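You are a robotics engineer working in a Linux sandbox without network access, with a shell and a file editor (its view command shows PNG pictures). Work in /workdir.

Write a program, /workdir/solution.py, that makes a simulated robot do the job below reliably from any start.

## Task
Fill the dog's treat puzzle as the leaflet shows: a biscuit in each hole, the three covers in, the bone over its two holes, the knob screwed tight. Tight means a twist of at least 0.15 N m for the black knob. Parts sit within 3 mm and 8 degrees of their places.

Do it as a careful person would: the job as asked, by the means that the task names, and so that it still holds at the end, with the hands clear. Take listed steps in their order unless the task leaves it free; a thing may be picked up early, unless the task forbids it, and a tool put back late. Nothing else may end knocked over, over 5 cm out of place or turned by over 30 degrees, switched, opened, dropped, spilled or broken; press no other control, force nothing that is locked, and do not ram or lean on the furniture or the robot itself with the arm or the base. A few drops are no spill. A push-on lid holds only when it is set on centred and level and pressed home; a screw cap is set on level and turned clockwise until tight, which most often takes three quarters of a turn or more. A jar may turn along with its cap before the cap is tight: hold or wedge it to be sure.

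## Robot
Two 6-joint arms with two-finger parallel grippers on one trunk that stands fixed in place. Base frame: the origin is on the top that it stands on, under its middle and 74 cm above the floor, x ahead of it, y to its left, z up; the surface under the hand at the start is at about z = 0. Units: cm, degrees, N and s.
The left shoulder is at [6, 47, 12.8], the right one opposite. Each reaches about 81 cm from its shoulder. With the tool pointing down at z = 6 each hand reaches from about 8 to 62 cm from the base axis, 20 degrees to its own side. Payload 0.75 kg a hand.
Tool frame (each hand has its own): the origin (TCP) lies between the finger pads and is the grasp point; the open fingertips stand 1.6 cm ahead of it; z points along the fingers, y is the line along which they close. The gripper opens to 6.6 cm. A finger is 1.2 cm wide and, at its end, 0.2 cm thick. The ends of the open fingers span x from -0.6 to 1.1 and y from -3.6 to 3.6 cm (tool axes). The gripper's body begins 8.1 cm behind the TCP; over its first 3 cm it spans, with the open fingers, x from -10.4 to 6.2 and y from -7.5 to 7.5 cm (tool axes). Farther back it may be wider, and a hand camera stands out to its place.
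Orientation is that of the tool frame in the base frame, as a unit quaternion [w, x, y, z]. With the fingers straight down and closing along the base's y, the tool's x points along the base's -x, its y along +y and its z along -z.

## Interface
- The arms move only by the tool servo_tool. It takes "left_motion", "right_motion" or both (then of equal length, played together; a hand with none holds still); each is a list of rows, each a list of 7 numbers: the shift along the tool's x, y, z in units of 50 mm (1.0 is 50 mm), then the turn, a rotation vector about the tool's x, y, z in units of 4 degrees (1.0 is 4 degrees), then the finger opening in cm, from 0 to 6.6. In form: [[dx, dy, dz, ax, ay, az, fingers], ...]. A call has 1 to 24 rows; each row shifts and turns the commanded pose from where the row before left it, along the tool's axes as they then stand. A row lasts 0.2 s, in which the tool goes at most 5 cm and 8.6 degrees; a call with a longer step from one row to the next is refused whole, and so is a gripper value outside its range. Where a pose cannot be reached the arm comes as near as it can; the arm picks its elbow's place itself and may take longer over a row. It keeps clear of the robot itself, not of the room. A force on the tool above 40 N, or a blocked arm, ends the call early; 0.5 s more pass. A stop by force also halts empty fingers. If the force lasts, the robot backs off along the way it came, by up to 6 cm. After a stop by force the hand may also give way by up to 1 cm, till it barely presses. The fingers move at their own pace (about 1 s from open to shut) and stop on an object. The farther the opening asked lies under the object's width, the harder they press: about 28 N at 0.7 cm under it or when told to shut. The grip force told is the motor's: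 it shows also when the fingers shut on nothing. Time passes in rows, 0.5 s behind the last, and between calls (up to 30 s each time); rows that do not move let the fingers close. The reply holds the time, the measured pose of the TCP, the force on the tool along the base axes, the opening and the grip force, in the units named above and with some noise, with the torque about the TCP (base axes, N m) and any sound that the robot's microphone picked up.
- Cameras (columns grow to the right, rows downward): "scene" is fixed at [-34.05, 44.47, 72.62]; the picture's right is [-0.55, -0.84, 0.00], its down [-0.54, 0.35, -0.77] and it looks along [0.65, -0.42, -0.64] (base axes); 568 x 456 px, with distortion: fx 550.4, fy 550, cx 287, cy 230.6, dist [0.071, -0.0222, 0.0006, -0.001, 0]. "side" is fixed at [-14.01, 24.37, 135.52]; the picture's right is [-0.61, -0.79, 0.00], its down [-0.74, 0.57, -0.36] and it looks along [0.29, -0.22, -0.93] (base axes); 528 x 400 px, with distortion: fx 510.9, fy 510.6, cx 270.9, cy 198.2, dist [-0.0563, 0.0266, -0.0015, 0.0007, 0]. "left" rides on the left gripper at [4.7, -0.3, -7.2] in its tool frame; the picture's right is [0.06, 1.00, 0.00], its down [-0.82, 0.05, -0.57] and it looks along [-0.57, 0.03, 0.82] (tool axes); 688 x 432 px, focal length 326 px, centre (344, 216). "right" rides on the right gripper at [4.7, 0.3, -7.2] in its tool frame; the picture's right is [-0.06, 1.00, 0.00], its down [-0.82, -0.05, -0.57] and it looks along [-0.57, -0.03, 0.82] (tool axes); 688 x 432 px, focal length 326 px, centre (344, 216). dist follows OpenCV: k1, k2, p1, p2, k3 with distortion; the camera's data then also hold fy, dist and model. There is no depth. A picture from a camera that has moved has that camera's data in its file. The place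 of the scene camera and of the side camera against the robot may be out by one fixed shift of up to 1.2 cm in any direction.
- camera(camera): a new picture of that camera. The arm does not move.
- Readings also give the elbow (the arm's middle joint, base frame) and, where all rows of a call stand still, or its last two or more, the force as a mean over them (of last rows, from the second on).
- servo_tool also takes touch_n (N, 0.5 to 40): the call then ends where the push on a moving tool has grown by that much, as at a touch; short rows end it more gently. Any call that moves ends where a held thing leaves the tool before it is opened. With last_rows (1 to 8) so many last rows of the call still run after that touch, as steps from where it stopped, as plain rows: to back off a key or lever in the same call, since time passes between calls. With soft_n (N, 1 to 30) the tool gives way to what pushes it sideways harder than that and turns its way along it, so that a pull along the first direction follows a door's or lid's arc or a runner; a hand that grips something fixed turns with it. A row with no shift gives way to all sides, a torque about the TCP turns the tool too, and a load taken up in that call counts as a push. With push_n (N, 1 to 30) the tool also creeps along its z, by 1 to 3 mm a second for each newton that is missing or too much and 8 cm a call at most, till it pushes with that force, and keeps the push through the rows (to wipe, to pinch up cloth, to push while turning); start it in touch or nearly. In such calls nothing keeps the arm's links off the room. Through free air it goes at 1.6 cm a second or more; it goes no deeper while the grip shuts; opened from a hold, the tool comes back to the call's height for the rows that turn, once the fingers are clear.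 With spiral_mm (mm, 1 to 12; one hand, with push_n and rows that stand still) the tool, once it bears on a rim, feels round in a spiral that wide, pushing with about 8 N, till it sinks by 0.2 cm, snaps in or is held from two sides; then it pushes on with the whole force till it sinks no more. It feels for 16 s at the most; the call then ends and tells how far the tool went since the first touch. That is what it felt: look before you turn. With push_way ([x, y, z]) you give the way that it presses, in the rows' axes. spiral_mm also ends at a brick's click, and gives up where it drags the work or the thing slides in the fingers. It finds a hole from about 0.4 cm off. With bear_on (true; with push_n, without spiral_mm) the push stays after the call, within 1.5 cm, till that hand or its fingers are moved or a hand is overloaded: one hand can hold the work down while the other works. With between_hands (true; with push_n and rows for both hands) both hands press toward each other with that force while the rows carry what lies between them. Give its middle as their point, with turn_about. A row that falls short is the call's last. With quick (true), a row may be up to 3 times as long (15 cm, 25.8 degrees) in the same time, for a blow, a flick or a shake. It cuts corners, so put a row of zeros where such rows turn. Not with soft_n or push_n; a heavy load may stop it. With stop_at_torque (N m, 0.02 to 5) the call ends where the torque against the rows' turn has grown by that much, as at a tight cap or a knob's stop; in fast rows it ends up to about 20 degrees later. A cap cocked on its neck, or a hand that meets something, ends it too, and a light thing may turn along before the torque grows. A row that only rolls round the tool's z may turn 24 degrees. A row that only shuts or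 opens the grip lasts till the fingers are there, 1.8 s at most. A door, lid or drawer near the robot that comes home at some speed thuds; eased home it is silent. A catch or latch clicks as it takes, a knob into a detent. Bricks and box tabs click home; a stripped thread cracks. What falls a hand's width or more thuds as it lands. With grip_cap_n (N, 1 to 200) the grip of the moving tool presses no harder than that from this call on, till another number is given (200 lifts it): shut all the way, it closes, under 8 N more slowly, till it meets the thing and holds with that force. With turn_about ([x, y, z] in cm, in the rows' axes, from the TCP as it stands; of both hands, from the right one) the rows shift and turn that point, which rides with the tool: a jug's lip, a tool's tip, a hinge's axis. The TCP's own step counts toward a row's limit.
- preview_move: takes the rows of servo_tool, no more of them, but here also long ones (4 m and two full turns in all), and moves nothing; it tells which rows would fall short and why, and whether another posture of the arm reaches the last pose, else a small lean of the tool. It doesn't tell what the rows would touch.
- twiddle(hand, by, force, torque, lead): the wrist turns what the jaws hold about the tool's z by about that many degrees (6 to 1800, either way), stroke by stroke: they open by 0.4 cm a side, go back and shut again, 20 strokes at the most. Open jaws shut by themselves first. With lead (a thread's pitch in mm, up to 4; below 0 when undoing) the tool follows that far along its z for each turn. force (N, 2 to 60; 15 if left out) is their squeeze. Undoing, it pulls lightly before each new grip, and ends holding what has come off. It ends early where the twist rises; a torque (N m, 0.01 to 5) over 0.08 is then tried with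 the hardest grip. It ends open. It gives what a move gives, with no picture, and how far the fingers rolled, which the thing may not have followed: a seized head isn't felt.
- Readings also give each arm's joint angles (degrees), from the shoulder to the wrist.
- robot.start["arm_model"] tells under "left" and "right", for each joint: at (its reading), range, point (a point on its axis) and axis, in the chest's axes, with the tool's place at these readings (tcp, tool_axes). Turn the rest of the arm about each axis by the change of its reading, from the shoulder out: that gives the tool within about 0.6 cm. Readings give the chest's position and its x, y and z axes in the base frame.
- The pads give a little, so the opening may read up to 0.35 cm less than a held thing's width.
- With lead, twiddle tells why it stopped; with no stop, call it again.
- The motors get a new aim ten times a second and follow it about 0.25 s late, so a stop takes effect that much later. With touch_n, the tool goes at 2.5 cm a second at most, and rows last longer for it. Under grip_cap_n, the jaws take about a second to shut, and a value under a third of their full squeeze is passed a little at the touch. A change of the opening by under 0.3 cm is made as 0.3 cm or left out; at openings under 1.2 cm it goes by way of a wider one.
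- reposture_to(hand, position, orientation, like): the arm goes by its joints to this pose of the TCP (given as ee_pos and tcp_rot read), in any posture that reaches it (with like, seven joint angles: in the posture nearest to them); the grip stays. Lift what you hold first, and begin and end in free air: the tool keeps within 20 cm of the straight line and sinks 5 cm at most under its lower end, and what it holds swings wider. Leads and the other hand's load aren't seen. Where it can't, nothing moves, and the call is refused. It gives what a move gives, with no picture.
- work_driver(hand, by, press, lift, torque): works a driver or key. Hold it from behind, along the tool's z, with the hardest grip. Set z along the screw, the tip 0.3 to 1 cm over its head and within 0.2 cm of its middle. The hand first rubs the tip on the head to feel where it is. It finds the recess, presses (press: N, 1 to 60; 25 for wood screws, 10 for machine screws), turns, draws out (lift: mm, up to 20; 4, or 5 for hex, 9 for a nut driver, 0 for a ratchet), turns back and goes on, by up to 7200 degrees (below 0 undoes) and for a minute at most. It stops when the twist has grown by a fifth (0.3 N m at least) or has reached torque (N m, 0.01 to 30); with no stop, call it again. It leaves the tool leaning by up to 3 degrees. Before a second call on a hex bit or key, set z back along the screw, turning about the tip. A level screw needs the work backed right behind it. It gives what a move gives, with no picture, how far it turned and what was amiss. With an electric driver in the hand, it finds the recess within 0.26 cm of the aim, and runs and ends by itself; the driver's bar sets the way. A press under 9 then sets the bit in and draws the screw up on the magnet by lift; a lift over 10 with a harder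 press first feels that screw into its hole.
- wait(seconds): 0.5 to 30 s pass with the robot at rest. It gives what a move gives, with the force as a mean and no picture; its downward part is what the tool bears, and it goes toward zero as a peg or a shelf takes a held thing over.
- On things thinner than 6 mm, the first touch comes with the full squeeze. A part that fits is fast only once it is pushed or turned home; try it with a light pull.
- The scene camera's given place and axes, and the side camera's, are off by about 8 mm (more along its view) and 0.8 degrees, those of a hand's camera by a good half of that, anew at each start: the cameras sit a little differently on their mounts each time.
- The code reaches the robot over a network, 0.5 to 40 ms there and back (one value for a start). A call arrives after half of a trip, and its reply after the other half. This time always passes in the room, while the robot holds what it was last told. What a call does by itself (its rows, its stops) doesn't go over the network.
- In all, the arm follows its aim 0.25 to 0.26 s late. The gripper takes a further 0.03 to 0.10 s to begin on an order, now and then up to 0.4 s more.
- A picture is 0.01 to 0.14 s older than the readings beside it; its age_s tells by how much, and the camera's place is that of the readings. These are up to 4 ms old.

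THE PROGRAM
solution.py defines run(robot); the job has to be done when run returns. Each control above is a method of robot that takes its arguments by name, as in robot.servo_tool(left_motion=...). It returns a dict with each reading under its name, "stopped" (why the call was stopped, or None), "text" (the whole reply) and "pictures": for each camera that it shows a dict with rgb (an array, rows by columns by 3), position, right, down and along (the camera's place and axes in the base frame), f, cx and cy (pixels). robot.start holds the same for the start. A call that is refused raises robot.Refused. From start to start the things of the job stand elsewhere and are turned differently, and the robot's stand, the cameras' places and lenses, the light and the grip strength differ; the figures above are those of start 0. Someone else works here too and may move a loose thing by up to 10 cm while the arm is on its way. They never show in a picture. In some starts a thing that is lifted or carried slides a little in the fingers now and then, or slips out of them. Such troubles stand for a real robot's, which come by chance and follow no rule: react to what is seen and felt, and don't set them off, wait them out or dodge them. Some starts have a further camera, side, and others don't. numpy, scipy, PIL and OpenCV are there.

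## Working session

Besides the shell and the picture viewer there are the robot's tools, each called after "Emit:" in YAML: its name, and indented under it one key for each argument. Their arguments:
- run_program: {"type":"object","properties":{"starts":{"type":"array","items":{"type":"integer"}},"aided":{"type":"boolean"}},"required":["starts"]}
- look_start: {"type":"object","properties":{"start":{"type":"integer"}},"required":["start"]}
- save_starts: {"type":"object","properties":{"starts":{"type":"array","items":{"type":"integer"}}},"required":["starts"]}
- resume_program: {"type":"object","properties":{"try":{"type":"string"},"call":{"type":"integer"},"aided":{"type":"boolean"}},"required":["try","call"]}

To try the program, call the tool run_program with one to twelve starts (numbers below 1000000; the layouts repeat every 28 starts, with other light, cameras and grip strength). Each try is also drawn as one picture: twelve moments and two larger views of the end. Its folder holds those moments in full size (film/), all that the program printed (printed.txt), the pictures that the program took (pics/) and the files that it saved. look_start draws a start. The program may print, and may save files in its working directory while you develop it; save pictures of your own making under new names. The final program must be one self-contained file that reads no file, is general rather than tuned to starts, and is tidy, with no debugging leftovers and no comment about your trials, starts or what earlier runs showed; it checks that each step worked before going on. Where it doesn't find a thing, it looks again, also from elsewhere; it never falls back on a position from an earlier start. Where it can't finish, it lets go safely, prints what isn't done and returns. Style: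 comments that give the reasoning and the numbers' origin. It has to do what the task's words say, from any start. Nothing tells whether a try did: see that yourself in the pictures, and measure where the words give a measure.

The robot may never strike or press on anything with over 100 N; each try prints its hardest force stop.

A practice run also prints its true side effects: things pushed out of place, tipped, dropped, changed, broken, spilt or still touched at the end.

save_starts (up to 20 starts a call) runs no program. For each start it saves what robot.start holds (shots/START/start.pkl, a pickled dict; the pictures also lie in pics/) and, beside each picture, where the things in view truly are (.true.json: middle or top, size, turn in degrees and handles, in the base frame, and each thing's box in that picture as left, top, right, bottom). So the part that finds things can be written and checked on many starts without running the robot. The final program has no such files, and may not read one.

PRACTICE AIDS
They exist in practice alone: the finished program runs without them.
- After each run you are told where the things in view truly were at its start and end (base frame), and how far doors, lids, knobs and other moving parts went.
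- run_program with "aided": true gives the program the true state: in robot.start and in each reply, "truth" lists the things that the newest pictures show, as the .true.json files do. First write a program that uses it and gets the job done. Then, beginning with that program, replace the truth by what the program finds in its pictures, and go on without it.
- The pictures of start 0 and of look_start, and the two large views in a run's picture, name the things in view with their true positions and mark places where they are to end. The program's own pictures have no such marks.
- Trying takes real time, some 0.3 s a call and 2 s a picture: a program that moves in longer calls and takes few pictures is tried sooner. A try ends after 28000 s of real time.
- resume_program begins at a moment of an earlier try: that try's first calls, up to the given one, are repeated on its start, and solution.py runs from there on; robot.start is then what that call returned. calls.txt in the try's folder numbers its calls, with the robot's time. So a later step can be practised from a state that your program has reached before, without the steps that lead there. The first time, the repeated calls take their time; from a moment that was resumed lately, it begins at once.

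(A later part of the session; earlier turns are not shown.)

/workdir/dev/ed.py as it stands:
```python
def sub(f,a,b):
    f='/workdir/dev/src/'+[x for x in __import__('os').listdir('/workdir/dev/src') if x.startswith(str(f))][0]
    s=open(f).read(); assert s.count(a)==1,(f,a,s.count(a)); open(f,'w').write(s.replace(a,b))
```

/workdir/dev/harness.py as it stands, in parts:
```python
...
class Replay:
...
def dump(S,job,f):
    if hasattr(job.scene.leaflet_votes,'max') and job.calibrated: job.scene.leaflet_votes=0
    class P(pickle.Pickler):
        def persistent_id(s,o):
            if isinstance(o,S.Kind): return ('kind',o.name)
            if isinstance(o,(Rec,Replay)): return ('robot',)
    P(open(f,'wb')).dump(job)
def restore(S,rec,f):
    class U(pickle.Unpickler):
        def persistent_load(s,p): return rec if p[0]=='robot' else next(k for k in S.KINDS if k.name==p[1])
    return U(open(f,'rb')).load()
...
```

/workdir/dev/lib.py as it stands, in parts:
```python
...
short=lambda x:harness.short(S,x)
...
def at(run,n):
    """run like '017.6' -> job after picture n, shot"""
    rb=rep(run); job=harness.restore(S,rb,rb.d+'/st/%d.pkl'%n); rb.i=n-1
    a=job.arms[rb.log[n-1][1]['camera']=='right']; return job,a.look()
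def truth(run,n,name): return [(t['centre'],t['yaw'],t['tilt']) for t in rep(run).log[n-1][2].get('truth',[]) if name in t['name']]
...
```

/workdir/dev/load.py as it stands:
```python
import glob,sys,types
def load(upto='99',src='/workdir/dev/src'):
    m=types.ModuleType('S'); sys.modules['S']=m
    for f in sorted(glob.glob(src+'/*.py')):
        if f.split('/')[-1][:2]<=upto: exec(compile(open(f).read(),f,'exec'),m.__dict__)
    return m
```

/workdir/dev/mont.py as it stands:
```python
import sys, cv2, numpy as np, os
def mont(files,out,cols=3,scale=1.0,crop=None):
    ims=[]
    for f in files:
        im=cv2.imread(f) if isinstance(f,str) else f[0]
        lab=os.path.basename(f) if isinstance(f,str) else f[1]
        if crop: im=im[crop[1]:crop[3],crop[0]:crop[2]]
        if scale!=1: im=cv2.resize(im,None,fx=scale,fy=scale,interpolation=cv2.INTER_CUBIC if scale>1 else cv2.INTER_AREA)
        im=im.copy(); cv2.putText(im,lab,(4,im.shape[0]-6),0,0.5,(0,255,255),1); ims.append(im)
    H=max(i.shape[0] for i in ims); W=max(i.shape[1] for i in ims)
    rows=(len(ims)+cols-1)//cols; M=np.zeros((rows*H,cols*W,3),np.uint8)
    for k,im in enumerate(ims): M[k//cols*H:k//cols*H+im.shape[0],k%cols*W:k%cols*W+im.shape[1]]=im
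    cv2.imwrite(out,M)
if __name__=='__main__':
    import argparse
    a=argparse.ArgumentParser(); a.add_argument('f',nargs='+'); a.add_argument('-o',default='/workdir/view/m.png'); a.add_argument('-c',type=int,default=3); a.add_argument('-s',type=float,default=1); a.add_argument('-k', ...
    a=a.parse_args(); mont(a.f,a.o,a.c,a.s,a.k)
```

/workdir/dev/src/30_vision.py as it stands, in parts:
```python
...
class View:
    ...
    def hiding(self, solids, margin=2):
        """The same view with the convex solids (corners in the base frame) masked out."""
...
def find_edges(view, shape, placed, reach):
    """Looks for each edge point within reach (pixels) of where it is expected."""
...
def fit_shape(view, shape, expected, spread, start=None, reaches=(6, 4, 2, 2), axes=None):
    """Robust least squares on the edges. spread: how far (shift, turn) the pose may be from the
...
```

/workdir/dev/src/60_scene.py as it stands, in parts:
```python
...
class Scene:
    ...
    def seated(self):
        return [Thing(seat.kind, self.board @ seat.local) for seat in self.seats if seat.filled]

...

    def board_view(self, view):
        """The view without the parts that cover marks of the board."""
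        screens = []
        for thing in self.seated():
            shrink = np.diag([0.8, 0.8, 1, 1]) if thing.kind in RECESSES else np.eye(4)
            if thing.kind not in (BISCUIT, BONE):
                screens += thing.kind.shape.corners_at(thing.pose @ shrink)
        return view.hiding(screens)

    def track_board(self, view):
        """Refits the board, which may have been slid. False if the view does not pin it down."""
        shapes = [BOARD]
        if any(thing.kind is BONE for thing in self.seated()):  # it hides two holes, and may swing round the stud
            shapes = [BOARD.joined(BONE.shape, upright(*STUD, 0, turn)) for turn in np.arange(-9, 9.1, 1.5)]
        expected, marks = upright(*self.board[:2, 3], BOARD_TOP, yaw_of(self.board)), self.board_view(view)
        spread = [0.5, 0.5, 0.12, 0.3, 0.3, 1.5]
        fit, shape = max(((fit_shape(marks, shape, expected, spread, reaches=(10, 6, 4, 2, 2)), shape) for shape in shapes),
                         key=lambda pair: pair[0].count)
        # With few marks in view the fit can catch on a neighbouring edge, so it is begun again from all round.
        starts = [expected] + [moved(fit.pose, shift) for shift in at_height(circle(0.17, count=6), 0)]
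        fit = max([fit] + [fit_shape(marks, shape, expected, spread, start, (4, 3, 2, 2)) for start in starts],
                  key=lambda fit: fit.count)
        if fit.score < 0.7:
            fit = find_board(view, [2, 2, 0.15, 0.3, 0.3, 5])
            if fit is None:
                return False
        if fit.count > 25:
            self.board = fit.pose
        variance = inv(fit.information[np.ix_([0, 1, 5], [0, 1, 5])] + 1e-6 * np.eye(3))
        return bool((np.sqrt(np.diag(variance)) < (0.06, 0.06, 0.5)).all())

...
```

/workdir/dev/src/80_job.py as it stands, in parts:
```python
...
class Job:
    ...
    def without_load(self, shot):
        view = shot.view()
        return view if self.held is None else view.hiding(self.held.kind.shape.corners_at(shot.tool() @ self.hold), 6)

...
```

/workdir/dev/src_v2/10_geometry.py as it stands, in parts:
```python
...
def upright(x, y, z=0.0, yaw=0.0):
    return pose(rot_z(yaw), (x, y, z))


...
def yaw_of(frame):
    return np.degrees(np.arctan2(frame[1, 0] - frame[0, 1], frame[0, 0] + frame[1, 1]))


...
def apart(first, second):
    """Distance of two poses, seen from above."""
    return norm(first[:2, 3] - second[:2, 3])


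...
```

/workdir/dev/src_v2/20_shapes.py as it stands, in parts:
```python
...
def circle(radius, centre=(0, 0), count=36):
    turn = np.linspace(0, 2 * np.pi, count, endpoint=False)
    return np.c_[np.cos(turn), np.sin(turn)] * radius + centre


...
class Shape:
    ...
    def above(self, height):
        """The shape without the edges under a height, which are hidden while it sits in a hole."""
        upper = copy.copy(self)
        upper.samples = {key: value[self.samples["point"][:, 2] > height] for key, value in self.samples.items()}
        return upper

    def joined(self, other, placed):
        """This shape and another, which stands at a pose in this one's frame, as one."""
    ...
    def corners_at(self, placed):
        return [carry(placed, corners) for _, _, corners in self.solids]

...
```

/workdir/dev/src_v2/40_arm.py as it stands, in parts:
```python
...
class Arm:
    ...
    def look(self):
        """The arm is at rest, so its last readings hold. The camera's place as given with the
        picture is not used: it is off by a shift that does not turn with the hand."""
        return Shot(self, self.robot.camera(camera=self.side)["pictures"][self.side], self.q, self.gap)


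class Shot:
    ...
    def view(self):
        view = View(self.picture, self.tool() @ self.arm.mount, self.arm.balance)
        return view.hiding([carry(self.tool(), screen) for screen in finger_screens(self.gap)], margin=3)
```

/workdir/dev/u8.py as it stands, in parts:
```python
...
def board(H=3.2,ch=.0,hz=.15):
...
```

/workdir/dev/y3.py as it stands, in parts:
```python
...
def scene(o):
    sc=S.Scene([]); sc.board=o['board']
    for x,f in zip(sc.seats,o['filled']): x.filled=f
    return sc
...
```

```bash
cd /workdir/dev; cat > d3.py <<'E'
import lib,numpy as np,sys
S=lib.S
for run,n,prev in (('040.320',394,387),('040.320',418,413),('040.322',494,472),('040.322',389,384)):
    b=lib.at(run,prev)[0].scene.board
    job,sh=lib.at(run,n); sc=job.scene; sc.board=b; marks=sc.board_view(job.without_load(sh))
    shapes=[(t,S.BOARD.joined(S.BONE.shape,S.upright(*S.STUD,0,t))) for t in np.arange(-9,9.1,1.5)]
    expected=S.upright(*b[:2,3],S.BOARD_TOP,S.yaw_of(b)); spread=[.5,.5,.12,.3,.3,1.5]
    print(run,n,'prev',lib.short(b),lib.truth(run,n,'bone'),lib.truth(run,n,'puzzle'))
    for t,s in shapes:
        f=S.fit_shape(marks,s,expected,spread,reaches=(10,6,4,2,2)); g=S.fit_shape(marks,s,expected,spread,reaches=(4,3,2,2))
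        v=np.sqrt(np.diag(S.inv(f.information[np.ix_([0,1,5],[0,1,5])]+1e-6*np.eye(3)))) if f.information is not None else None
        print('  ',t,lib.short(f),v,'|',lib.short(g))
E
OMP_NUM_THREADS=1 python d3.py
```

```text
040.320 394 prev [35.24 6.79 3.51|-95.7 0.1] [([39.8, 6.1, 4.3], -96.0, 0)] [([34.9, 6.6, 3.2], -96.0, 0)]
   -9.0 fit[35.30 7.01 3.49|-95.7 0.1] s0.56 n37 [0.03 0.01 0.16] | fit[35.29 7.02 3.48|-95.7 0.1] s0.55 n36
   -7.5 fit[35.30 7.02 3.48|-95.6 0.1] s0.54 n36 [0.03 0.01 0.16] | fit[35.30 7.02 3.48|-95.6 0.1] s0.52 n35
   -6.0 fit[35.30 7.03 3.48|-95.6 0.1] s0.54 n36 [0.03 0.01 0.17] | fit[35.30 7.03 3.48|-95.7 0.1] s0.54 n36
   -4.5 fit[35.31 7.01 3.49|-95.6 0.2] s0.61 n40 [0.03 0.01 0.16] | fit[35.30 7.02 3.48|-95.6 0.2] s0.58 n38
   -3.0 fit[35.31 7.02 3.49|-95.5 0.3] s0.69 n44 [0.03 0.01 0.14] | fit[35.31 7.03 3.48|-95.5 0.2] s0.64 n41
   -1.5 fit[35.30 7.01 3.49|-95.7 0.2] s0.76 n50 [0.03 0.01 0.14] | fit[35.30 7.02 3.48|-95.6 0.1] s0.75 n50
   0.0 fit[35.27 7.09 3.42|-95.8 0.2] s0.84 n57 [0.03 0.01 0.16] | fit[35.22 6.79 3.46|-95.6 0.1] s0.74 n46
   1.5 fit[35.30 7.04 3.47|-95.6 0.1] s0.61 n41 [0.03 0.01 0.16] | fit[35.30 7.04 3.47|-95.6 0.1] s0.63 n42
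   3.0 fit[35.29 7.02 3.48|-95.8 0.1] s0.55 n37 [0.03 0.01 0.17] | fit[35.29 7.01 3.49|-95.8 0.1] s0.56 n38
   4.5 fit[35.29 7.02 3.48|-95.7 0.1] s0.48 n32 [0.03 0.01 0.19] | fit[35.29 7.02 3.48|-95.7 0.1] s0.51 n34
   6.0 fit[35.29 7.03 3.48|-95.7 0.1] s0.49 n34 [0.03 0.01 0.19] | fit[35.29 7.03 3.47|-95.7 0.0] s0.49 n34
   7.5 fit[35.29 7.04 3.47|-95.7 0.0] s0.49 n34 [0.03 0.01 0.2 ] | fit[35.29 7.04 3.46|-95.7 0.0] s0.50 n35
   9.0 fit[35.30 7.03 3.47|-95.7 0.1] s0.45 n32 [0.03 0.02 0.21] | fit[35.29 7.03 3.47|-95.7 0.1] s0.46 n33
040.320 418 prev [35.19 6.79 3.52|-96.0 0.1] [([39.8, 6.1, 4.3], -96.0, 0)] [([34.8, 6.6, 3.2], -96.0, 0)]
   -9.0 fit[35.31 7.04 3.49|-95.9 0.1] s0.47 n41 [0.02 0.01 0.16] | fit[35.21 6.74 3.56|-95.8 0.0] s0.46 n36
   -7.5 fit[35.30 7.04 3.48|-95.9 0.2] s0.47 n40 [0.02 0.01 0.17] | fit[35.18 6.73 3.58|-96.0 0.1] s0.46 n36
   -6.0 fit[35.30 7.04 3.48|-95.9 0.1] s0.52 n45 [0.03 0.01 0.16] | fit[35.22 6.74 3.55|-95.8 0.0] s0.45 n36
   -4.5 fit[35.31 7.04 3.49|-95.8 0.1] s0.51 n44 [0.03 0.01 0.17] | fit[35.23 6.74 3.55|-95.7 0.0] s0.51 n40
   -3.0 fit[35.31 7.04 3.49|-95.7 0.0] s0.60 n50 [0.03 0.01 0.18] | fit[35.23 6.74 3.54|-95.7 0.1] s0.55 n43
   -1.5 fit[35.26 7.04 3.50|-94.8 0.1] s0.68 n58 [0.04 0.01 0.16] | fit[35.23 6.74 3.54|-95.7 0.1] s0.62 n50
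   0.0 fit[35.27 7.07 3.46|-96.0 0.3] s0.82 n68 [0.03 0.01 0.14] | fit[35.21 6.77 3.52|-95.8 0.1] s0.79 n64
   1.5 fit[35.25 6.90 3.47|-97.3 0.1] s0.69 n62 [0.03 0.01 0.16] | fit[35.24 6.88 3.48|-97.2 0.1] s0.67 n60
   3.0 fit[35.30 7.04 3.48|-95.9 0.2] s0.48 n43 [0.02 0.01 0.16] | fit[35.23 6.75 3.55|-95.8 0.0] s0.48 n42
   4.5 fit[35.30 7.05 3.48|-95.9 0.2] s0.44 n41 [0.02 0.01 0.17] | fit[35.21 6.75 3.56|-95.8 0.1] s0.42 n37
   6.0 fit[35.22 6.75 3.55|-95.8 0.0] s0.41 n36 [0.03 0.01 0.16] | fit[35.21 6.75 3.55|-95.8 0.0] s0.40 n35
   7.5 fit[35.20 6.75 3.56|-95.9 0.1] s0.40 n35 [0.03 0.01 0.15] | fit[35.20 6.75 3.56|-95.9 0.1] s0.39 n34
   9.0 fit[35.21 6.74 3.56|-95.8 0.0] s0.38 n34 [0.03 0.02 0.16] | fit[35.20 6.74 3.56|-95.9 0.0] s0.37 n33
040.322 494 prev [25.05 12.51 3.54|-93.2 0.2] [([30.2, 12.2, 4.3], -92.0, 0)] [([25.3, 12.3, 3.2], -92.0, 0)]
   -9.0 fit[25.09 12.61 3.56|-92.3 0.3] s0.40 n48 [0.02 0.01 0.17] | fit[25.09 12.61 3.56|-92.3 0.3] s0.38 n45
   -7.5 fit[25.09 12.61 3.56|-92.3 0.3] s0.40 n48 [0.02 0.01 0.17] | fit[25.09 12.61 3.56|-92.3 0.3] s0.40 n48
   -6.0 fit[25.09 12.61 3.56|-92.3 0.3] s0.42 n49 [0.02 0.01 0.17] | fit[25.09 12.61 3.56|-92.4 0.3] s0.41 n48
   -4.5 fit[25.09 12.61 3.56|-92.4 0.3] s0.44 n52 [0.02 0.01 0.17] | fit[25.09 12.61 3.56|-92.4 0.3] s0.44 n52
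   -3.0 fit[25.09 12.60 3.56|-92.3 0.3] s0.43 n52 [0.02 0.01 0.17] | fit[25.09 12.61 3.56|-92.3 0.3] s0.43 n51
   -1.5 fit[25.09 12.60 3.56|-92.3 0.3] s0.47 n57 [0.03 0.01 0.14] | fit[25.09 12.60 3.56|-92.4 0.3] s0.48 n58
   0.0 fit[25.06 12.68 3.48|-92.3 0.2] s0.51 n62 [0.03 0.01 0.17] | fit[25.06 12.67 3.49|-92.5 0.2] s0.50 n62
   1.5 fit[25.05 12.68 3.45|-93.0 0.0] s0.53 n64 [0.03 0.01 0.14] | fit[25.05 12.65 3.46|-93.0 0.1] s0.52 n65
   3.0 fit[25.09 12.61 3.56|-92.4 0.3] s0.48 n59 [0.02 0.01 0.17] | fit[25.06 12.67 3.48|-92.8 0.1] s0.38 n46
   4.5 fit[25.09 12.61 3.56|-92.4 0.3] s0.43 n52 [0.03 0.01 0.18] | fit[25.08 12.61 3.55|-92.5 0.3] s0.45 n55
   6.0 fit[25.09 12.61 3.56|-92.4 0.3] s0.40 n49 [0.02 0.01 0.18] | fit[25.04 12.69 3.44|-92.9 0.0] s0.33 n40
   7.5 fit[25.09 12.61 3.55|-92.4 0.3] s0.37 n45 [0.02 0.01 0.19] | fit[25.08 12.63 3.53|-92.5 0.2] s0.40 n49
   9.0 fit[25.09 12.61 3.55|-92.4 0.3] s0.38 n47 [0.02 0.01 0.16] | fit[25.09 12.61 3.55|-92.4 0.3] s0.40 n49
040.322 389 prev [25.05 12.50 3.52|-93.0 0.3] [([30.3, 12.1, 4.3], -92.0, 0)] [([25.3, 12.3, 3.2], -92.0, 0)]
   -9.0 fit[25.10 12.56 3.57|-92.2 0.3] s0.51 n49 [0.02 0.01 0.15] | fit[25.10 12.56 3.57|-92.2 0.3] s0.51 n49
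   -7.5 fit[25.10 12.56 3.57|-92.2 0.3] s0.53 n50 [0.02 0.01 0.15] | fit[25.11 12.56 3.57|-92.2 0.3] s0.52 n50
   -6.0 fit[25.10 12.56 3.57|-92.1 0.3] s0.52 n50 [0.03 0.01 0.15] | fit[25.10 12.56 3.57|-92.1 0.3] s0.53 n51
   -4.5 fit[25.10 12.56 3.57|-92.2 0.3] s0.55 n52 [0.02 0.01 0.15] | fit[25.10 12.56 3.57|-92.2 0.3] s0.55 n52
   -3.0 fit[25.11 12.56 3.57|-92.1 0.3] s0.57 n54 [0.02 0.01 0.14] | fit[25.11 12.56 3.57|-92.1 0.3] s0.59 n55
   -1.5 fit[25.09 12.65 3.51|-91.6 0.4] s0.62 n58 [0.03 0.01 0.19] | fit[25.10 12.57 3.56|-92.1 0.3] s0.62 n58
   0.0 fit[25.07 12.63 3.49|-92.1 0.2] s0.69 n67 [0.03 0.01 0.13] | fit[25.06 12.40 3.52|-92.4 0.1] s0.74 n71
   1.5 fit[25.05 12.50 3.52|-93.3 0.2] s0.68 n67 [0.02 0.01 0.14] | fit[25.05 12.50 3.52|-93.3 0.2] s0.68 n67
   3.0 fit[25.09 12.49 3.61|-92.7 0.2] s0.53 n53 [0.03 0.01 0.19] | fit[25.04 12.51 3.51|-93.2 0.2] s0.49 n49
   4.5 fit[25.09 12.55 3.58|-92.2 0.3] s0.47 n48 [0.03 0.01 0.16] | fit[25.05 12.47 3.54|-93.2 0.2] s0.43 n45
   6.0 fit[25.10 12.56 3.57|-92.2 0.3] s0.48 n51 [0.02 0.01 0.15] | fit[25.07 12.37 3.58|-92.6 0.1] s0.44 n46
   7.5 fit[25.10 12.56 3.57|-92.2 0.3] s0.43 n46 [0.02 0.01 0.16] | fit[25.08 12.34 3.59|-92.4 0.2] s0.48 n50
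   9.0 fit[25.10 12.55 3.58|-92.2 0.3] s0.45 n47 [0.02 0.01 0.16] | fit[25.08 12.35 3.59|-92.4 0.2] s0.47 n50
```

```bash
cd /workdir/dev; cat dbg.py; cat > d4.py <<'E'
import lib,numpy as np,sys,dbg,cv2
from mont import mont
S=lib.S; ims=[]
for run,n,prev in (('040.320',418,413),):
    b=lib.at(run,prev)[0].scene.board
    job,sh=lib.at(run,n); sc=job.scene; sc.board=b; marks=sc.board_view(job.without_load(sh))
    s=S.BOARD.joined(S.BONE.shape,S.upright(*S.STUD,0,0))
    expected=S.upright(*b[:2,3],S.BOARD_TOP,S.yaw_of(b)); spread=[.5,.5,.12,.3,.3,1.5]
    for f in (S.fit_shape(marks,s,expected,spread,reaches=(10,6,4,2,2)),S.fit_shape(marks,s,expected,spread,reaches=(4,3,2,2))):
        im=cv2.resize(sh.picture['rgb'],None,fx=2,fy=2,interpolation=cv2.INTER_CUBIC).copy()
        e=S.find_edges(marks,s,f.pose,2)
        miss=((e['found']-e['pixel'])*e['normal']).sum(1)
        for p,h,m in zip(e['pixel'],e['hit'],miss):
            cv2.circle(im,tuple(np.round(p*2+.5).astype(int)),3,(0,255,0) if h and abs(m)<1.2 else (255,0,0),-1)
        ims.append(im)
cv2.imwrite('/workdir/view/m1.png',np.vstack(ims)[...,::-1])
E
OMP_NUM_THREADS=1 python d4.py
```

```text
import numpy as np,cv2,sys
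S=sys.modules['S']
np.set_printoptions(precision=2,suppress=True,linewidth=220)
def img(view,gamma=.8): return (255*np.clip((view.shade**2-2)/255,0,1)**gamma)[...,::-1].astype(np.uint8).copy()
def draw(view,items,box=None,scale=1,gamma=.8):
    im=img(view,gamma); im[(view.free<.5)&(np.indices(im.shape[:2]).sum(0)%8==0)]=(90,60,60); o=np.zeros(2)
    if box:
        c=np.round(view.project(S.carry(items[0][1],items[0][0].corners().mean(0)))); c=np.clip(c,box,np.array(im.shape[1::-1])-box).astype(int); o=c-box; im=im[o[1]:o[1]+2*box,o[0]:o[0]+2*box]
    im=cv2.resize(im,None,fx=scale,fy=scale,interpolation=cv2.INTER_CUBIC)
    for sh,T in items:
        e=S.find_edges(view,sh,T,2)
        if e is None: continue
        r=((e['found']-e['pixel'])*e['normal']).sum(1)
        for p,h,x in zip(e['pixel'],e['hit'],r): cv2.circle(im,tuple(int(a) for a in np.round(((p-o+.5)*scale-.5)*8)),7,(255,255,0) if h and abs(x)<1.2 else (255,0,255),-1,cv2.LINE_AA,3)
    return im
```

View /workdir/view/m1.png

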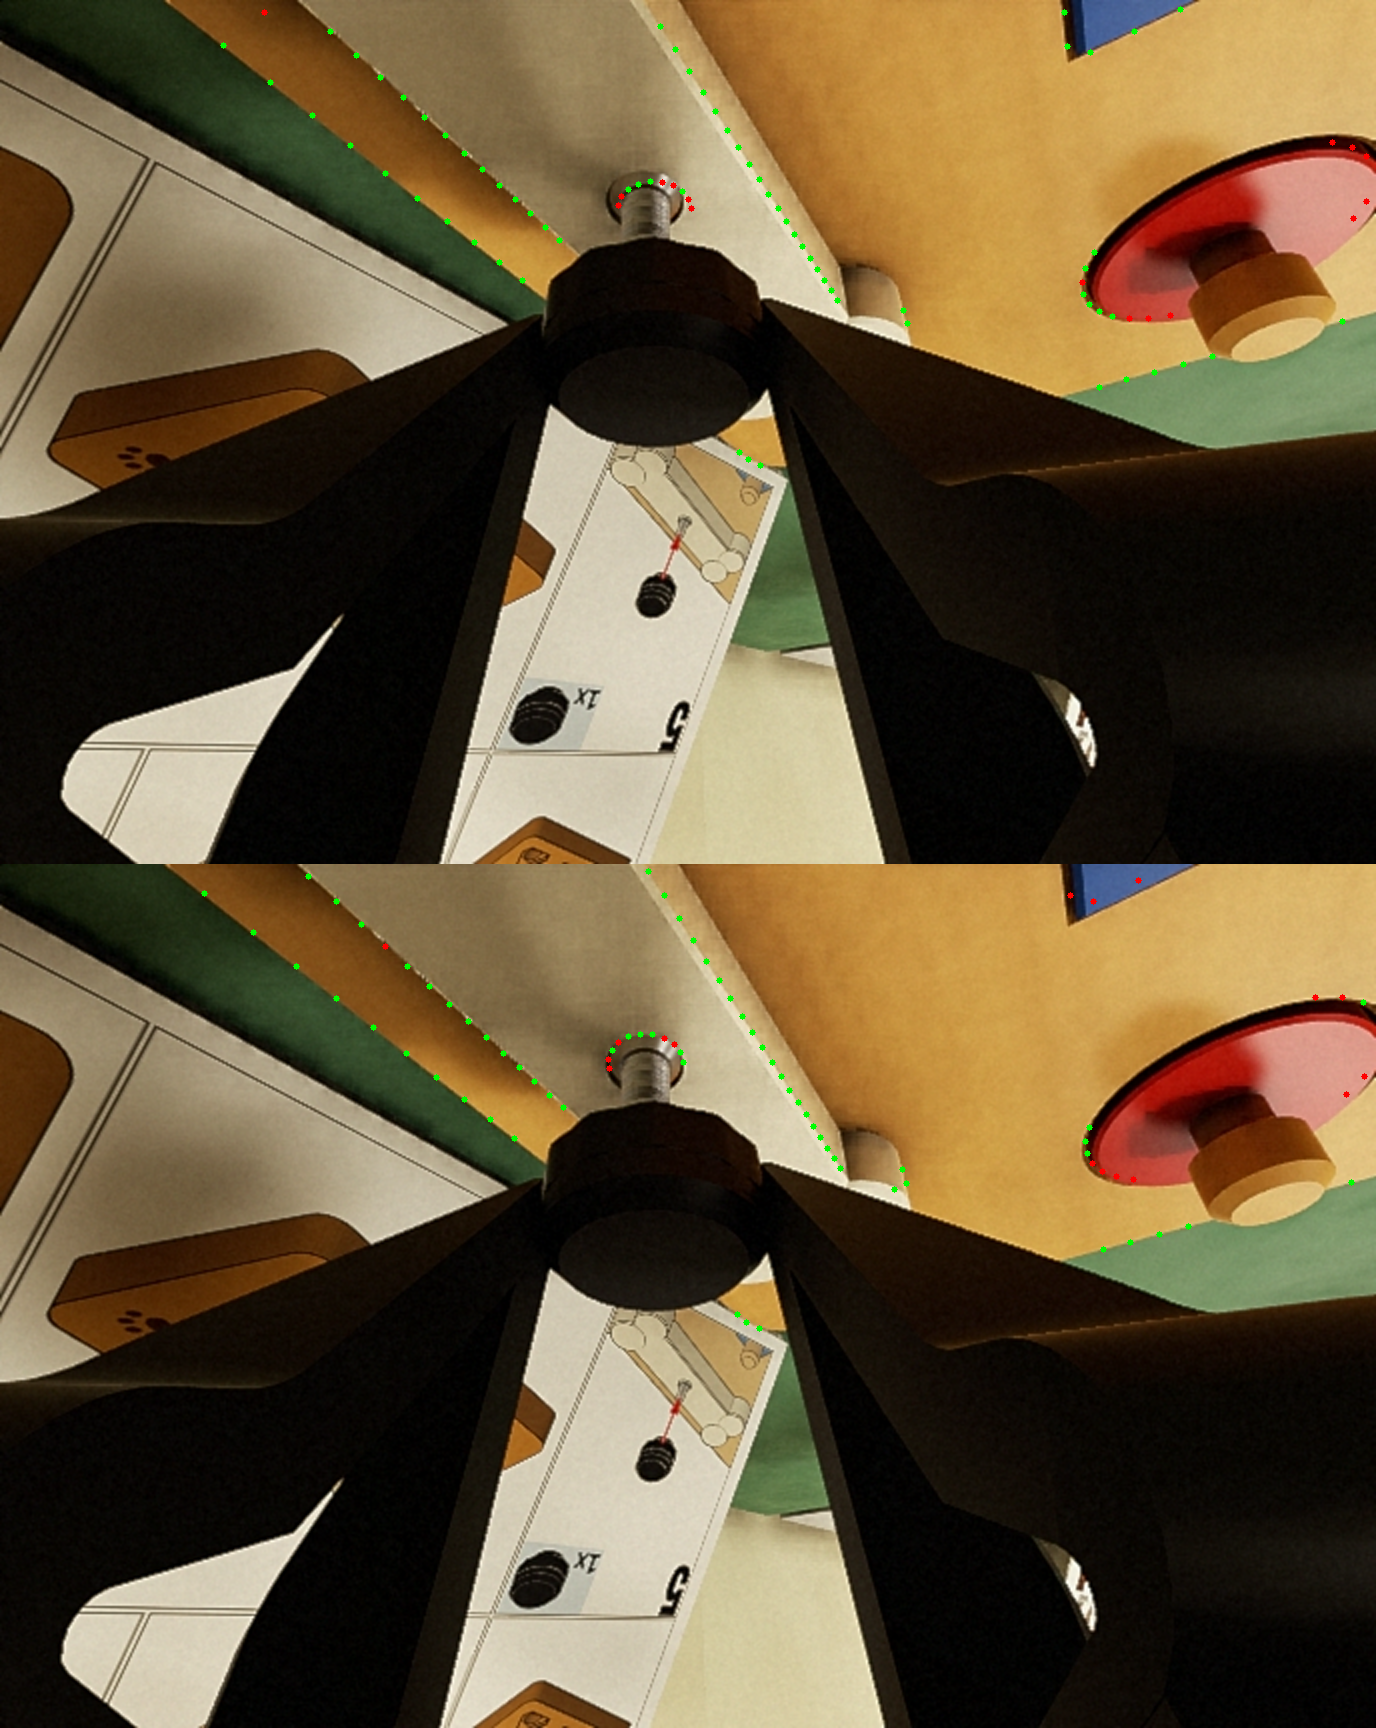

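```bash
cd /workdir/dev; cp -r src src_v3; cat ed.py; cat load.py; python - <<'E'
from ed import sub
sub(60,'''    def board_view(self, view):
        """The view without the parts that cover marks of the board."""
        screens = []
        for thing in self.seated():
            shrink = np.diag([0.8, 0.8, 1, 1]) if thing.kind in RECESSES else np.eye(4)
            if thing.kind not in (BISCUIT, BONE):
                screens += thing.kind.shape.corners_at(thing.pose @ shrink)
        return view.hiding(screens)

''','''    def board_shapes(self):
        """How the board may look with its parts on. Covers and knob sit too loosely to tell its
        place, and only hide marks. The bone's long edges help, but it may swing round the stud."""
        shape, on = BOARD, {seat.kind: seat.local for seat in self.seats if seat.filled}
        for kind in (*RECESSES, KNOB):
            shape = shape.joined(kind.shape.above(np.inf), on[kind]) if kind in on else shape
        if BONE not in on:
            return [shape]
        return [shape.joined(BONE.shape, upright(*STUD, 0, turn)) for turn in np.arange(-9, 9.1, 1.5)]

''')
sub(60,'''        shapes = [BOARD]
        if any(thing.kind is BONE for thing in self.seated()):  # it hides two holes, and may swing round the stud
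            shapes = [BOARD.joined(BONE.shape, upright(*STUD, 0, turn)) for turn in np.arange(-9, 9.1, 1.5)]
        expected, marks = upright(*self.board[:2, 3], BOARD_TOP, yaw_of(self.board)), self.board_view(view)
        spread = [0.5, 0.5, 0.12, 0.3, 0.3, 1.5]
        fit, shape = max(((fit_shape(marks, shape, expected, spread, reaches=(10, 6, 4, 2, 2)), shape) for shape in shapes),
                         key=lambda pair: pair[0].count)
''','''        expected, spread = upright(*self.board[:2, 3], BOARD_TOP, yaw_of(self.board)), [0.5, 0.5, 0.12, 0.3, 0.3, 1.5]
        fit, shape = max(((fit_shape(view, shape, expected, spread, reaches=(10, 6, 4, 2, 2)), shape)
                          for shape in self.board_shapes()), key=lambda pair: pair[0].count)
''')
sub(60,'fit_shape(marks, shape, expected, spread, start, (4, 3, 2, 2))','fit_shape(view, shape, expected, spread, start, (4, 3, 2, 2))')
E
cat > c9.py <<'E'
"""board fits in the looks of put_in (covers on): scatter of the seat's place, and miss against the truth of the held part"""
import sys,glob,re,pickle,time,numpy as np,harness
from load import load
S=load(src=sys.argv[1]); out=[]
for d in sorted(glob.glob('/workdir/runs/040_*')+glob.glob('/workdir/runs/039_*')):
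    rb=harness.Replay(d); L=open(d+'/out.txt').read().split('\n'); groups=[]; cur=None
    for l in L:
        m=re.match(r'#(\d+) t\d+ +(\w+) ?(\w?) ?(.*)',l)
        if m and m[2]=='put_in': cur=[m[4].split(' _')[0],[]]; groups.append(cur)
        elif m and m[2] not in('line_up',): cur=None
        m=re.match(r'#(\d+) +track_board',l)
        if m and cur: cur[1].append(int(m[1]))
    for name,ns in groups:
        if not ('knob' in name or 'bone'==name[:4] or 'triangle cover'==name[:14]): continue
        res=[]; board=None
        for n in ns:
            job=harness.restore(S,rb,d+'/st/%d.pkl'%n); rb.i=n-1; a=job.arms[rb.log[n-1][1]['camera']=='right']; sh=a.look()
            if board is not None and S.apart(board,job.scene.board)<1: job.scene.board=board
            t=time.process_time(); ok=job.scene.track_board(job.without_load(sh)); t=time.process_time()-t; board=job.scene.board
            seat=next(s for s in job.scene.seats if name.startswith(s.name)); res.append((n,ok,(board@seat.local)[:2,3],S.yaw_of(board),t,job.held is not None))
        out.append((d[-3:],name[:8],res))
pickle.dump(out,open(sys.argv[2],'wb'))
E
export OMP_NUM_THREADS=1; (time python c9.py /workdir/dev/src_v3 /tmp/old.pkl) > /tmp/o1 2>&1 & (time python c9.py /workdir/dev/src /tmp/new.pkl) > /tmp/o2 2>&1; wait; cat /tmp/o1 /tmp/o2
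```

```text
def sub(f,a,b):
    f='/workdir/dev/src/'+[x for x in __import__('os').listdir('/workdir/dev/src') if x.startswith(str(f))][0]
    s=open(f).read(); assert s.count(a)==1,(f,a,s.count(a)); open(f,'w').write(s.replace(a,b))
import glob,sys,types
def load(upto='99',src='/workdir/dev/src'):
    m=types.ModuleType('S'); sys.modules['S']=m
    for f in sorted(glob.glob(src+'/*.py')):
        if f.split('/')[-1][:2]<=upto: exec(compile(open(f).read(),f,'exec'),m.__dict__)
    return m

real	0m56.093s
user	0m54.493s
sys	0m0.613s

real	1m31.531s
user	1m30.807s
sys	0m0.326s
```

```bash
cd /workdir/dev; cat > c9b.py <<'E'
import pickle,numpy as np
np.set_printoptions(precision=2,suppress=True,linewidth=200)
A,B=(pickle.load(open(f,'rb')) for f in('/tmp/old.pkl','/tmp/new.pkl'))
for kind in('triangle','bone','knob'):
  for lab,X in(('old',A),('new',B)):
    d=[];y=[];bad=0;t=[]
    for s,name,res in X:
        if not name.startswith(kind): continue
        bad+=sum(not r[1] for r in res); t+=[r[4] for r in res]
        for a,b in zip(res,res[1:]):
            e=np.linalg.norm(a[2]-b[2])
            if e<1 and b[5]: d.append(e); y.append(abs(a[3]-b[3]))
    print(kind,lab,len(d),'jump rms %.3f p90 %.3f max %.3f yaw rms %.2f unpinned %d cpu %.2f'%(np.sqrt(np.mean(np.square(d))),np.percentile(d,90),max(d),np.sqrt(np.mean(np.square(y))),bad,np.mean(t)))
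for (s,name,ra),(_,_,rb) in zip(A,B):
    if max(np.linalg.norm(a[2]-b[2]) for a,b in zip(ra,rb))>.1 or any(not b[1] for b in rb):
        print(s,name); print('  old',' '.join('%d%s%s'%(r[0],'' if r[1] else '!',r[2]) for r in ra)); print('  new',' '.join('%d%s%s'%(r[0],'' if r[1] else '!',r[2]) for r in rb))
E
python c9b.py
```

```text
triangle old 32 jump rms 0.043 p90 0.066 max 0.089 yaw rms 0.16 unpinned 4 cpu 0.09
triangle new 32 jump rms 0.043 p90 0.063 max 0.088 yaw rms 0.12 unpinned 0 cpu 0.13
bone old 19 jump rms 0.074 p90 0.149 max 0.173 yaw rms 0.08 unpinned 3 cpu 0.14
bone new 19 jump rms 0.075 p90 0.050 max 0.296 yaw rms 0.07 unpinned 4 cpu 0.24
knob old 40 jump rms 0.111 p90 0.287 max 0.314 yaw rms 0.22 unpinned 15 cpu 0.32
knob new 40 jump rms 0.083 p90 0.176 max 0.287 yaw rms 0.12 unpinned 11 cpu 0.56
300 bone
  old 255[36.91  3.66] 260[36.87  3.52] 276[36.91  3.6 ]
  new 255[36.92  3.66] 260[36.9   3.65] 276[36.91  3.61]
300 knob
  old 288[36.87  3.47] 292[36.86  3.46] 300[36.91  3.46] 305[36.93  3.55]
  new 288[36.87  3.6 ] 292[36.87  3.49] 300[36.91  3.49] 305[36.93  3.54]
301 triangle
  old 319[13.9   1.31] 322[13.86  1.25] 331![13.86  1.25]
  new 319[13.9  1.3] 322[13.9  1.3] 331[13.89  1.15]
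301 knob
  old 385[ 21.19 -10.12] 388[ 21.19 -10.14] 393[ 21.19 -10.13] 398[ 21.15 -10.11]
  new 385[ 21.19 -10.12] 388[ 21.19 -10.14] 393![ 21.19 -10.14] 398[ 21.1 -10.1]
302 triangle
  old 250![20.18  5.43]
  new 250[20.23  5.22]
302 bone
  old 285[29.34 -4.66] 289[29.31 -4.68] 305[29.14 -4.62]
  new 285[29.17 -4.66] 289[29.16 -4.68] 305[29.14 -4.62]
303 bone
  old 283![33.72  2.37]
  new 283[33.6   2.29]
305 bone
  old 340![ 27.65 -10.24]
  new 340[ 27.53 -10.23]
305 knob
  old 385[ 27.5  -10.11] 388[ 27.47 -10.1 ] 395![ 27.47 -10.1 ] 400[ 27.46 -10.06]
  new 385[ 27.5  -10.21] 388[ 27.47 -10.23] 395[ 27.46 -10.21] 400[ 27.42 -10.01]
306 knob
  old 480[30.29  6.35] 483[30.32  6.35] 490![30.32  6.35] 494[30.29  6.23]
  new 480[30.29  6.35] 483[30.32  6.36] 490![30.32  6.36] 494[30.3   6.23]
307 knob
  old 398[29.72  7.56] 403[29.75  7.54] 415![29.75  7.54] 420[29.7   7.54]
  new 398[29.72  7.56] 403[29.75  7.54] 415![29.75  7.54] 420[29.7   7.54]
308 knob
  old 286[37.3   1.81] 290[37.33  1.77] 299[37.3   1.79] 304[37.31  1.79] 309[37.37  1.81] 318![37.37  1.81] 323[37.28  1.81]
  new 286[37.29  1.81] 290[37.32  1.77] 299[37.3   1.78] 304[37.3   1.78] 309[37.34  1.75] 318![37.34  1.75] 323[37.28  1.82]
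309 knob
  old 294[24.56  2.1 ] 299[24.56  2.15] 304[24.65  2.02] 309[24.66  2.05]
  new 294[24.58  2.06] 299[24.65  2.02] 304[24.65  2.03] 309[24.66  2.05]
310 bone
  old 264[34.46 -4.61] 267[34.43 -4.67] 292[34.45 -4.6 ]
  new 264![34.45 -4.7 ] 267[34.43 -4.67] 292[34.45 -4.6 ]
310 knob
  old 304[34.44 -4.47] 308[34.43 -4.52] 312![34.43 -4.52] 317[34.5  -4.56]
  new 304[34.46 -4.52] 308[34.43 -4.52] 312![34.43 -4.52] 317[34.5  -4.57]
311 knob
  old 346[34.09 -7.67] 350[34.07 -7.68] 354![34.07 -7.68] 359[34.05 -7.69]
  new 346[34.08 -7.68] 350[34.07 -7.7 ] 354![34.07 -7.7 ] 359[34.06 -7.7 ]
312 bone
  old 425[ 32.59 -10.4 ]
  new 425![ 32.58 -10.41]
312 knob
  old 475[ 32.34 -10.31] 478[ 32.33 -10.27] 483![ 32.33 -10.27] 488[ 32.33 -10.23]
  new 475[ 32.36 -10.32] 478[ 32.34 -10.29] 483![ 32.34 -10.29] 488[ 32.32 -10.24]
314 bone
  old 266[35.6   4.87] 270[35.6   5.04] 289[35.65  5.05]
  new 266[35.6   5.07] 270[35.6   5.04] 289[35.65  5.05]
314 knob
  old 308[35.63  5.02] 313[35.67  5.05] 322![35.67  5.05] 327[35.66  4.98]
  new 308[35.64  5.04] 313[35.66  5.04] 322![35.66  5.04] 327[35.66  4.98]
315 bone
  old 244[37.28 -4.25] 249[37.3 -4.3] 262[37.24 -4.1 ]
  new 244![37.28 -4.05] 249![37.29 -4.08] 262[37.24 -4.09]
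317 bone
  old 264[37.33  6.18] 268[37.33  6.33] 284[37.37  6.27]
  new 264[37.31  6.36] 268[37.33  6.33] 284[37.36  6.32]
317 knob
  old 296[37.35  6.26] 300[37.35  6.24] 312![37.35  6.24] 317[37.35  6.21]
  new 296[37.35  6.26] 300[37.35  6.24] 312![37.35  6.24] 317[37.35  6.21]
318 knob
  old 330[23.05  3.2 ] 335[23.06  3.17] 344[23.08  3.19] 349[23.04  3.23]
  new 330[23.01  3.16] 335[23.03  3.15] 344![23.03  3.15] 349[23.05  3.24]
319 bone
  old 267[33.26 -7.76] 271[33.23 -7.78] 287[33.25 -7.77]
  new 267[33.26 -7.76] 271[33.22 -8.06] 287[33.25 -7.76]
320 knob
  old 382[40.19  6.32] 387[40.21  6.3 ] 394[40.24  6.6 ] 398[40.16  6.29] 403[40.16  6.28] 408[40.22  6.56] 413[40.16  6.27] 418[40.24  6.55] 420[40.24  6.56] 434[40.25  6.59]
  new 382[40.19  6.32] 387[40.2   6.29] 394[40.21  6.47] 398[40.15  6.29] 403[40.15  6.27] 408[40.19  6.44] 413[40.16  6.26] 418[40.18  6.26] 420[40.24  6.54] 434[40.25  6.57]Traceback (most recent call last):
  File "/workdir/dev/c9b.py", line 15, in <module>
    if max(np.linalg.norm(a[2]-b[2]) for a,b in zip(ra,rb))>.1 or any(not b[1] for b in rb):
       ~~~^^^^^^^^^^^^^^^^^^^^^^^^^^^^^^^^^^^^^^^^^^^^^^^^^
ValueError: max() iterable argument is empty
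```

```bash
cd /workdir/dev; cat > d4.py <<'E'
import lib,numpy as np,sys,dbg,cv2
from mont import mont
S=lib.S; ims=[]
for run,n,prev in (('040.320',420,413),('040.319',271,267)):
    b=lib.at(run,prev)[0].scene.board
    job,sh=lib.at(run,n); sc=job.scene; sc.board=b; marks=job.without_load(sh)
    ss=sc.board_shapes(); s=ss[len(ss)//2]
    expected=S.upright(*b[:2,3],S.BOARD_TOP,S.yaw_of(b)); spread=[.5,.5,.12,.3,.3,1.5]
    sc.track_board(marks)
    for P in (sc.board,S.fit_shape(marks,s,expected,spread,reaches=(3,2,2)).pose):
        im=cv2.resize(sh.picture['rgb'],None,fx=2,fy=2,interpolation=cv2.INTER_CUBIC).copy()
        e=S.find_edges(marks,s,P,2)
        miss=((e['found']-e['pixel'])*e['normal']).sum(1); print(run,lib.short(P),(e['hit']&(abs(miss)<1.2)).sum(),len(miss))
        for p,h,m in zip(e['pixel'],e['hit'],miss):
            cv2.circle(im,tuple(np.round(p*2+.5).astype(int)),3,(0,255,0) if h and abs(m)<1.2 else (255,0,255),-1)
        ims.append(im[:480])
cv2.imwrite('/workdir/view/m1.png',np.vstack(ims)[...,::-1])
E
OMP_NUM_THREADS=1 python d4.py
```

```text
040.320 [35.27 7.04 3.46|-95.8 0.3] 70 86
040.320 [35.22 6.81 3.53|-95.9 0.1] 65 84
040.319 [28.23 -7.87 3.56|-92.2 0.1] 32 36
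040.319 [28.23 -7.62 3.56|-92.2 0.1] 27 29
```

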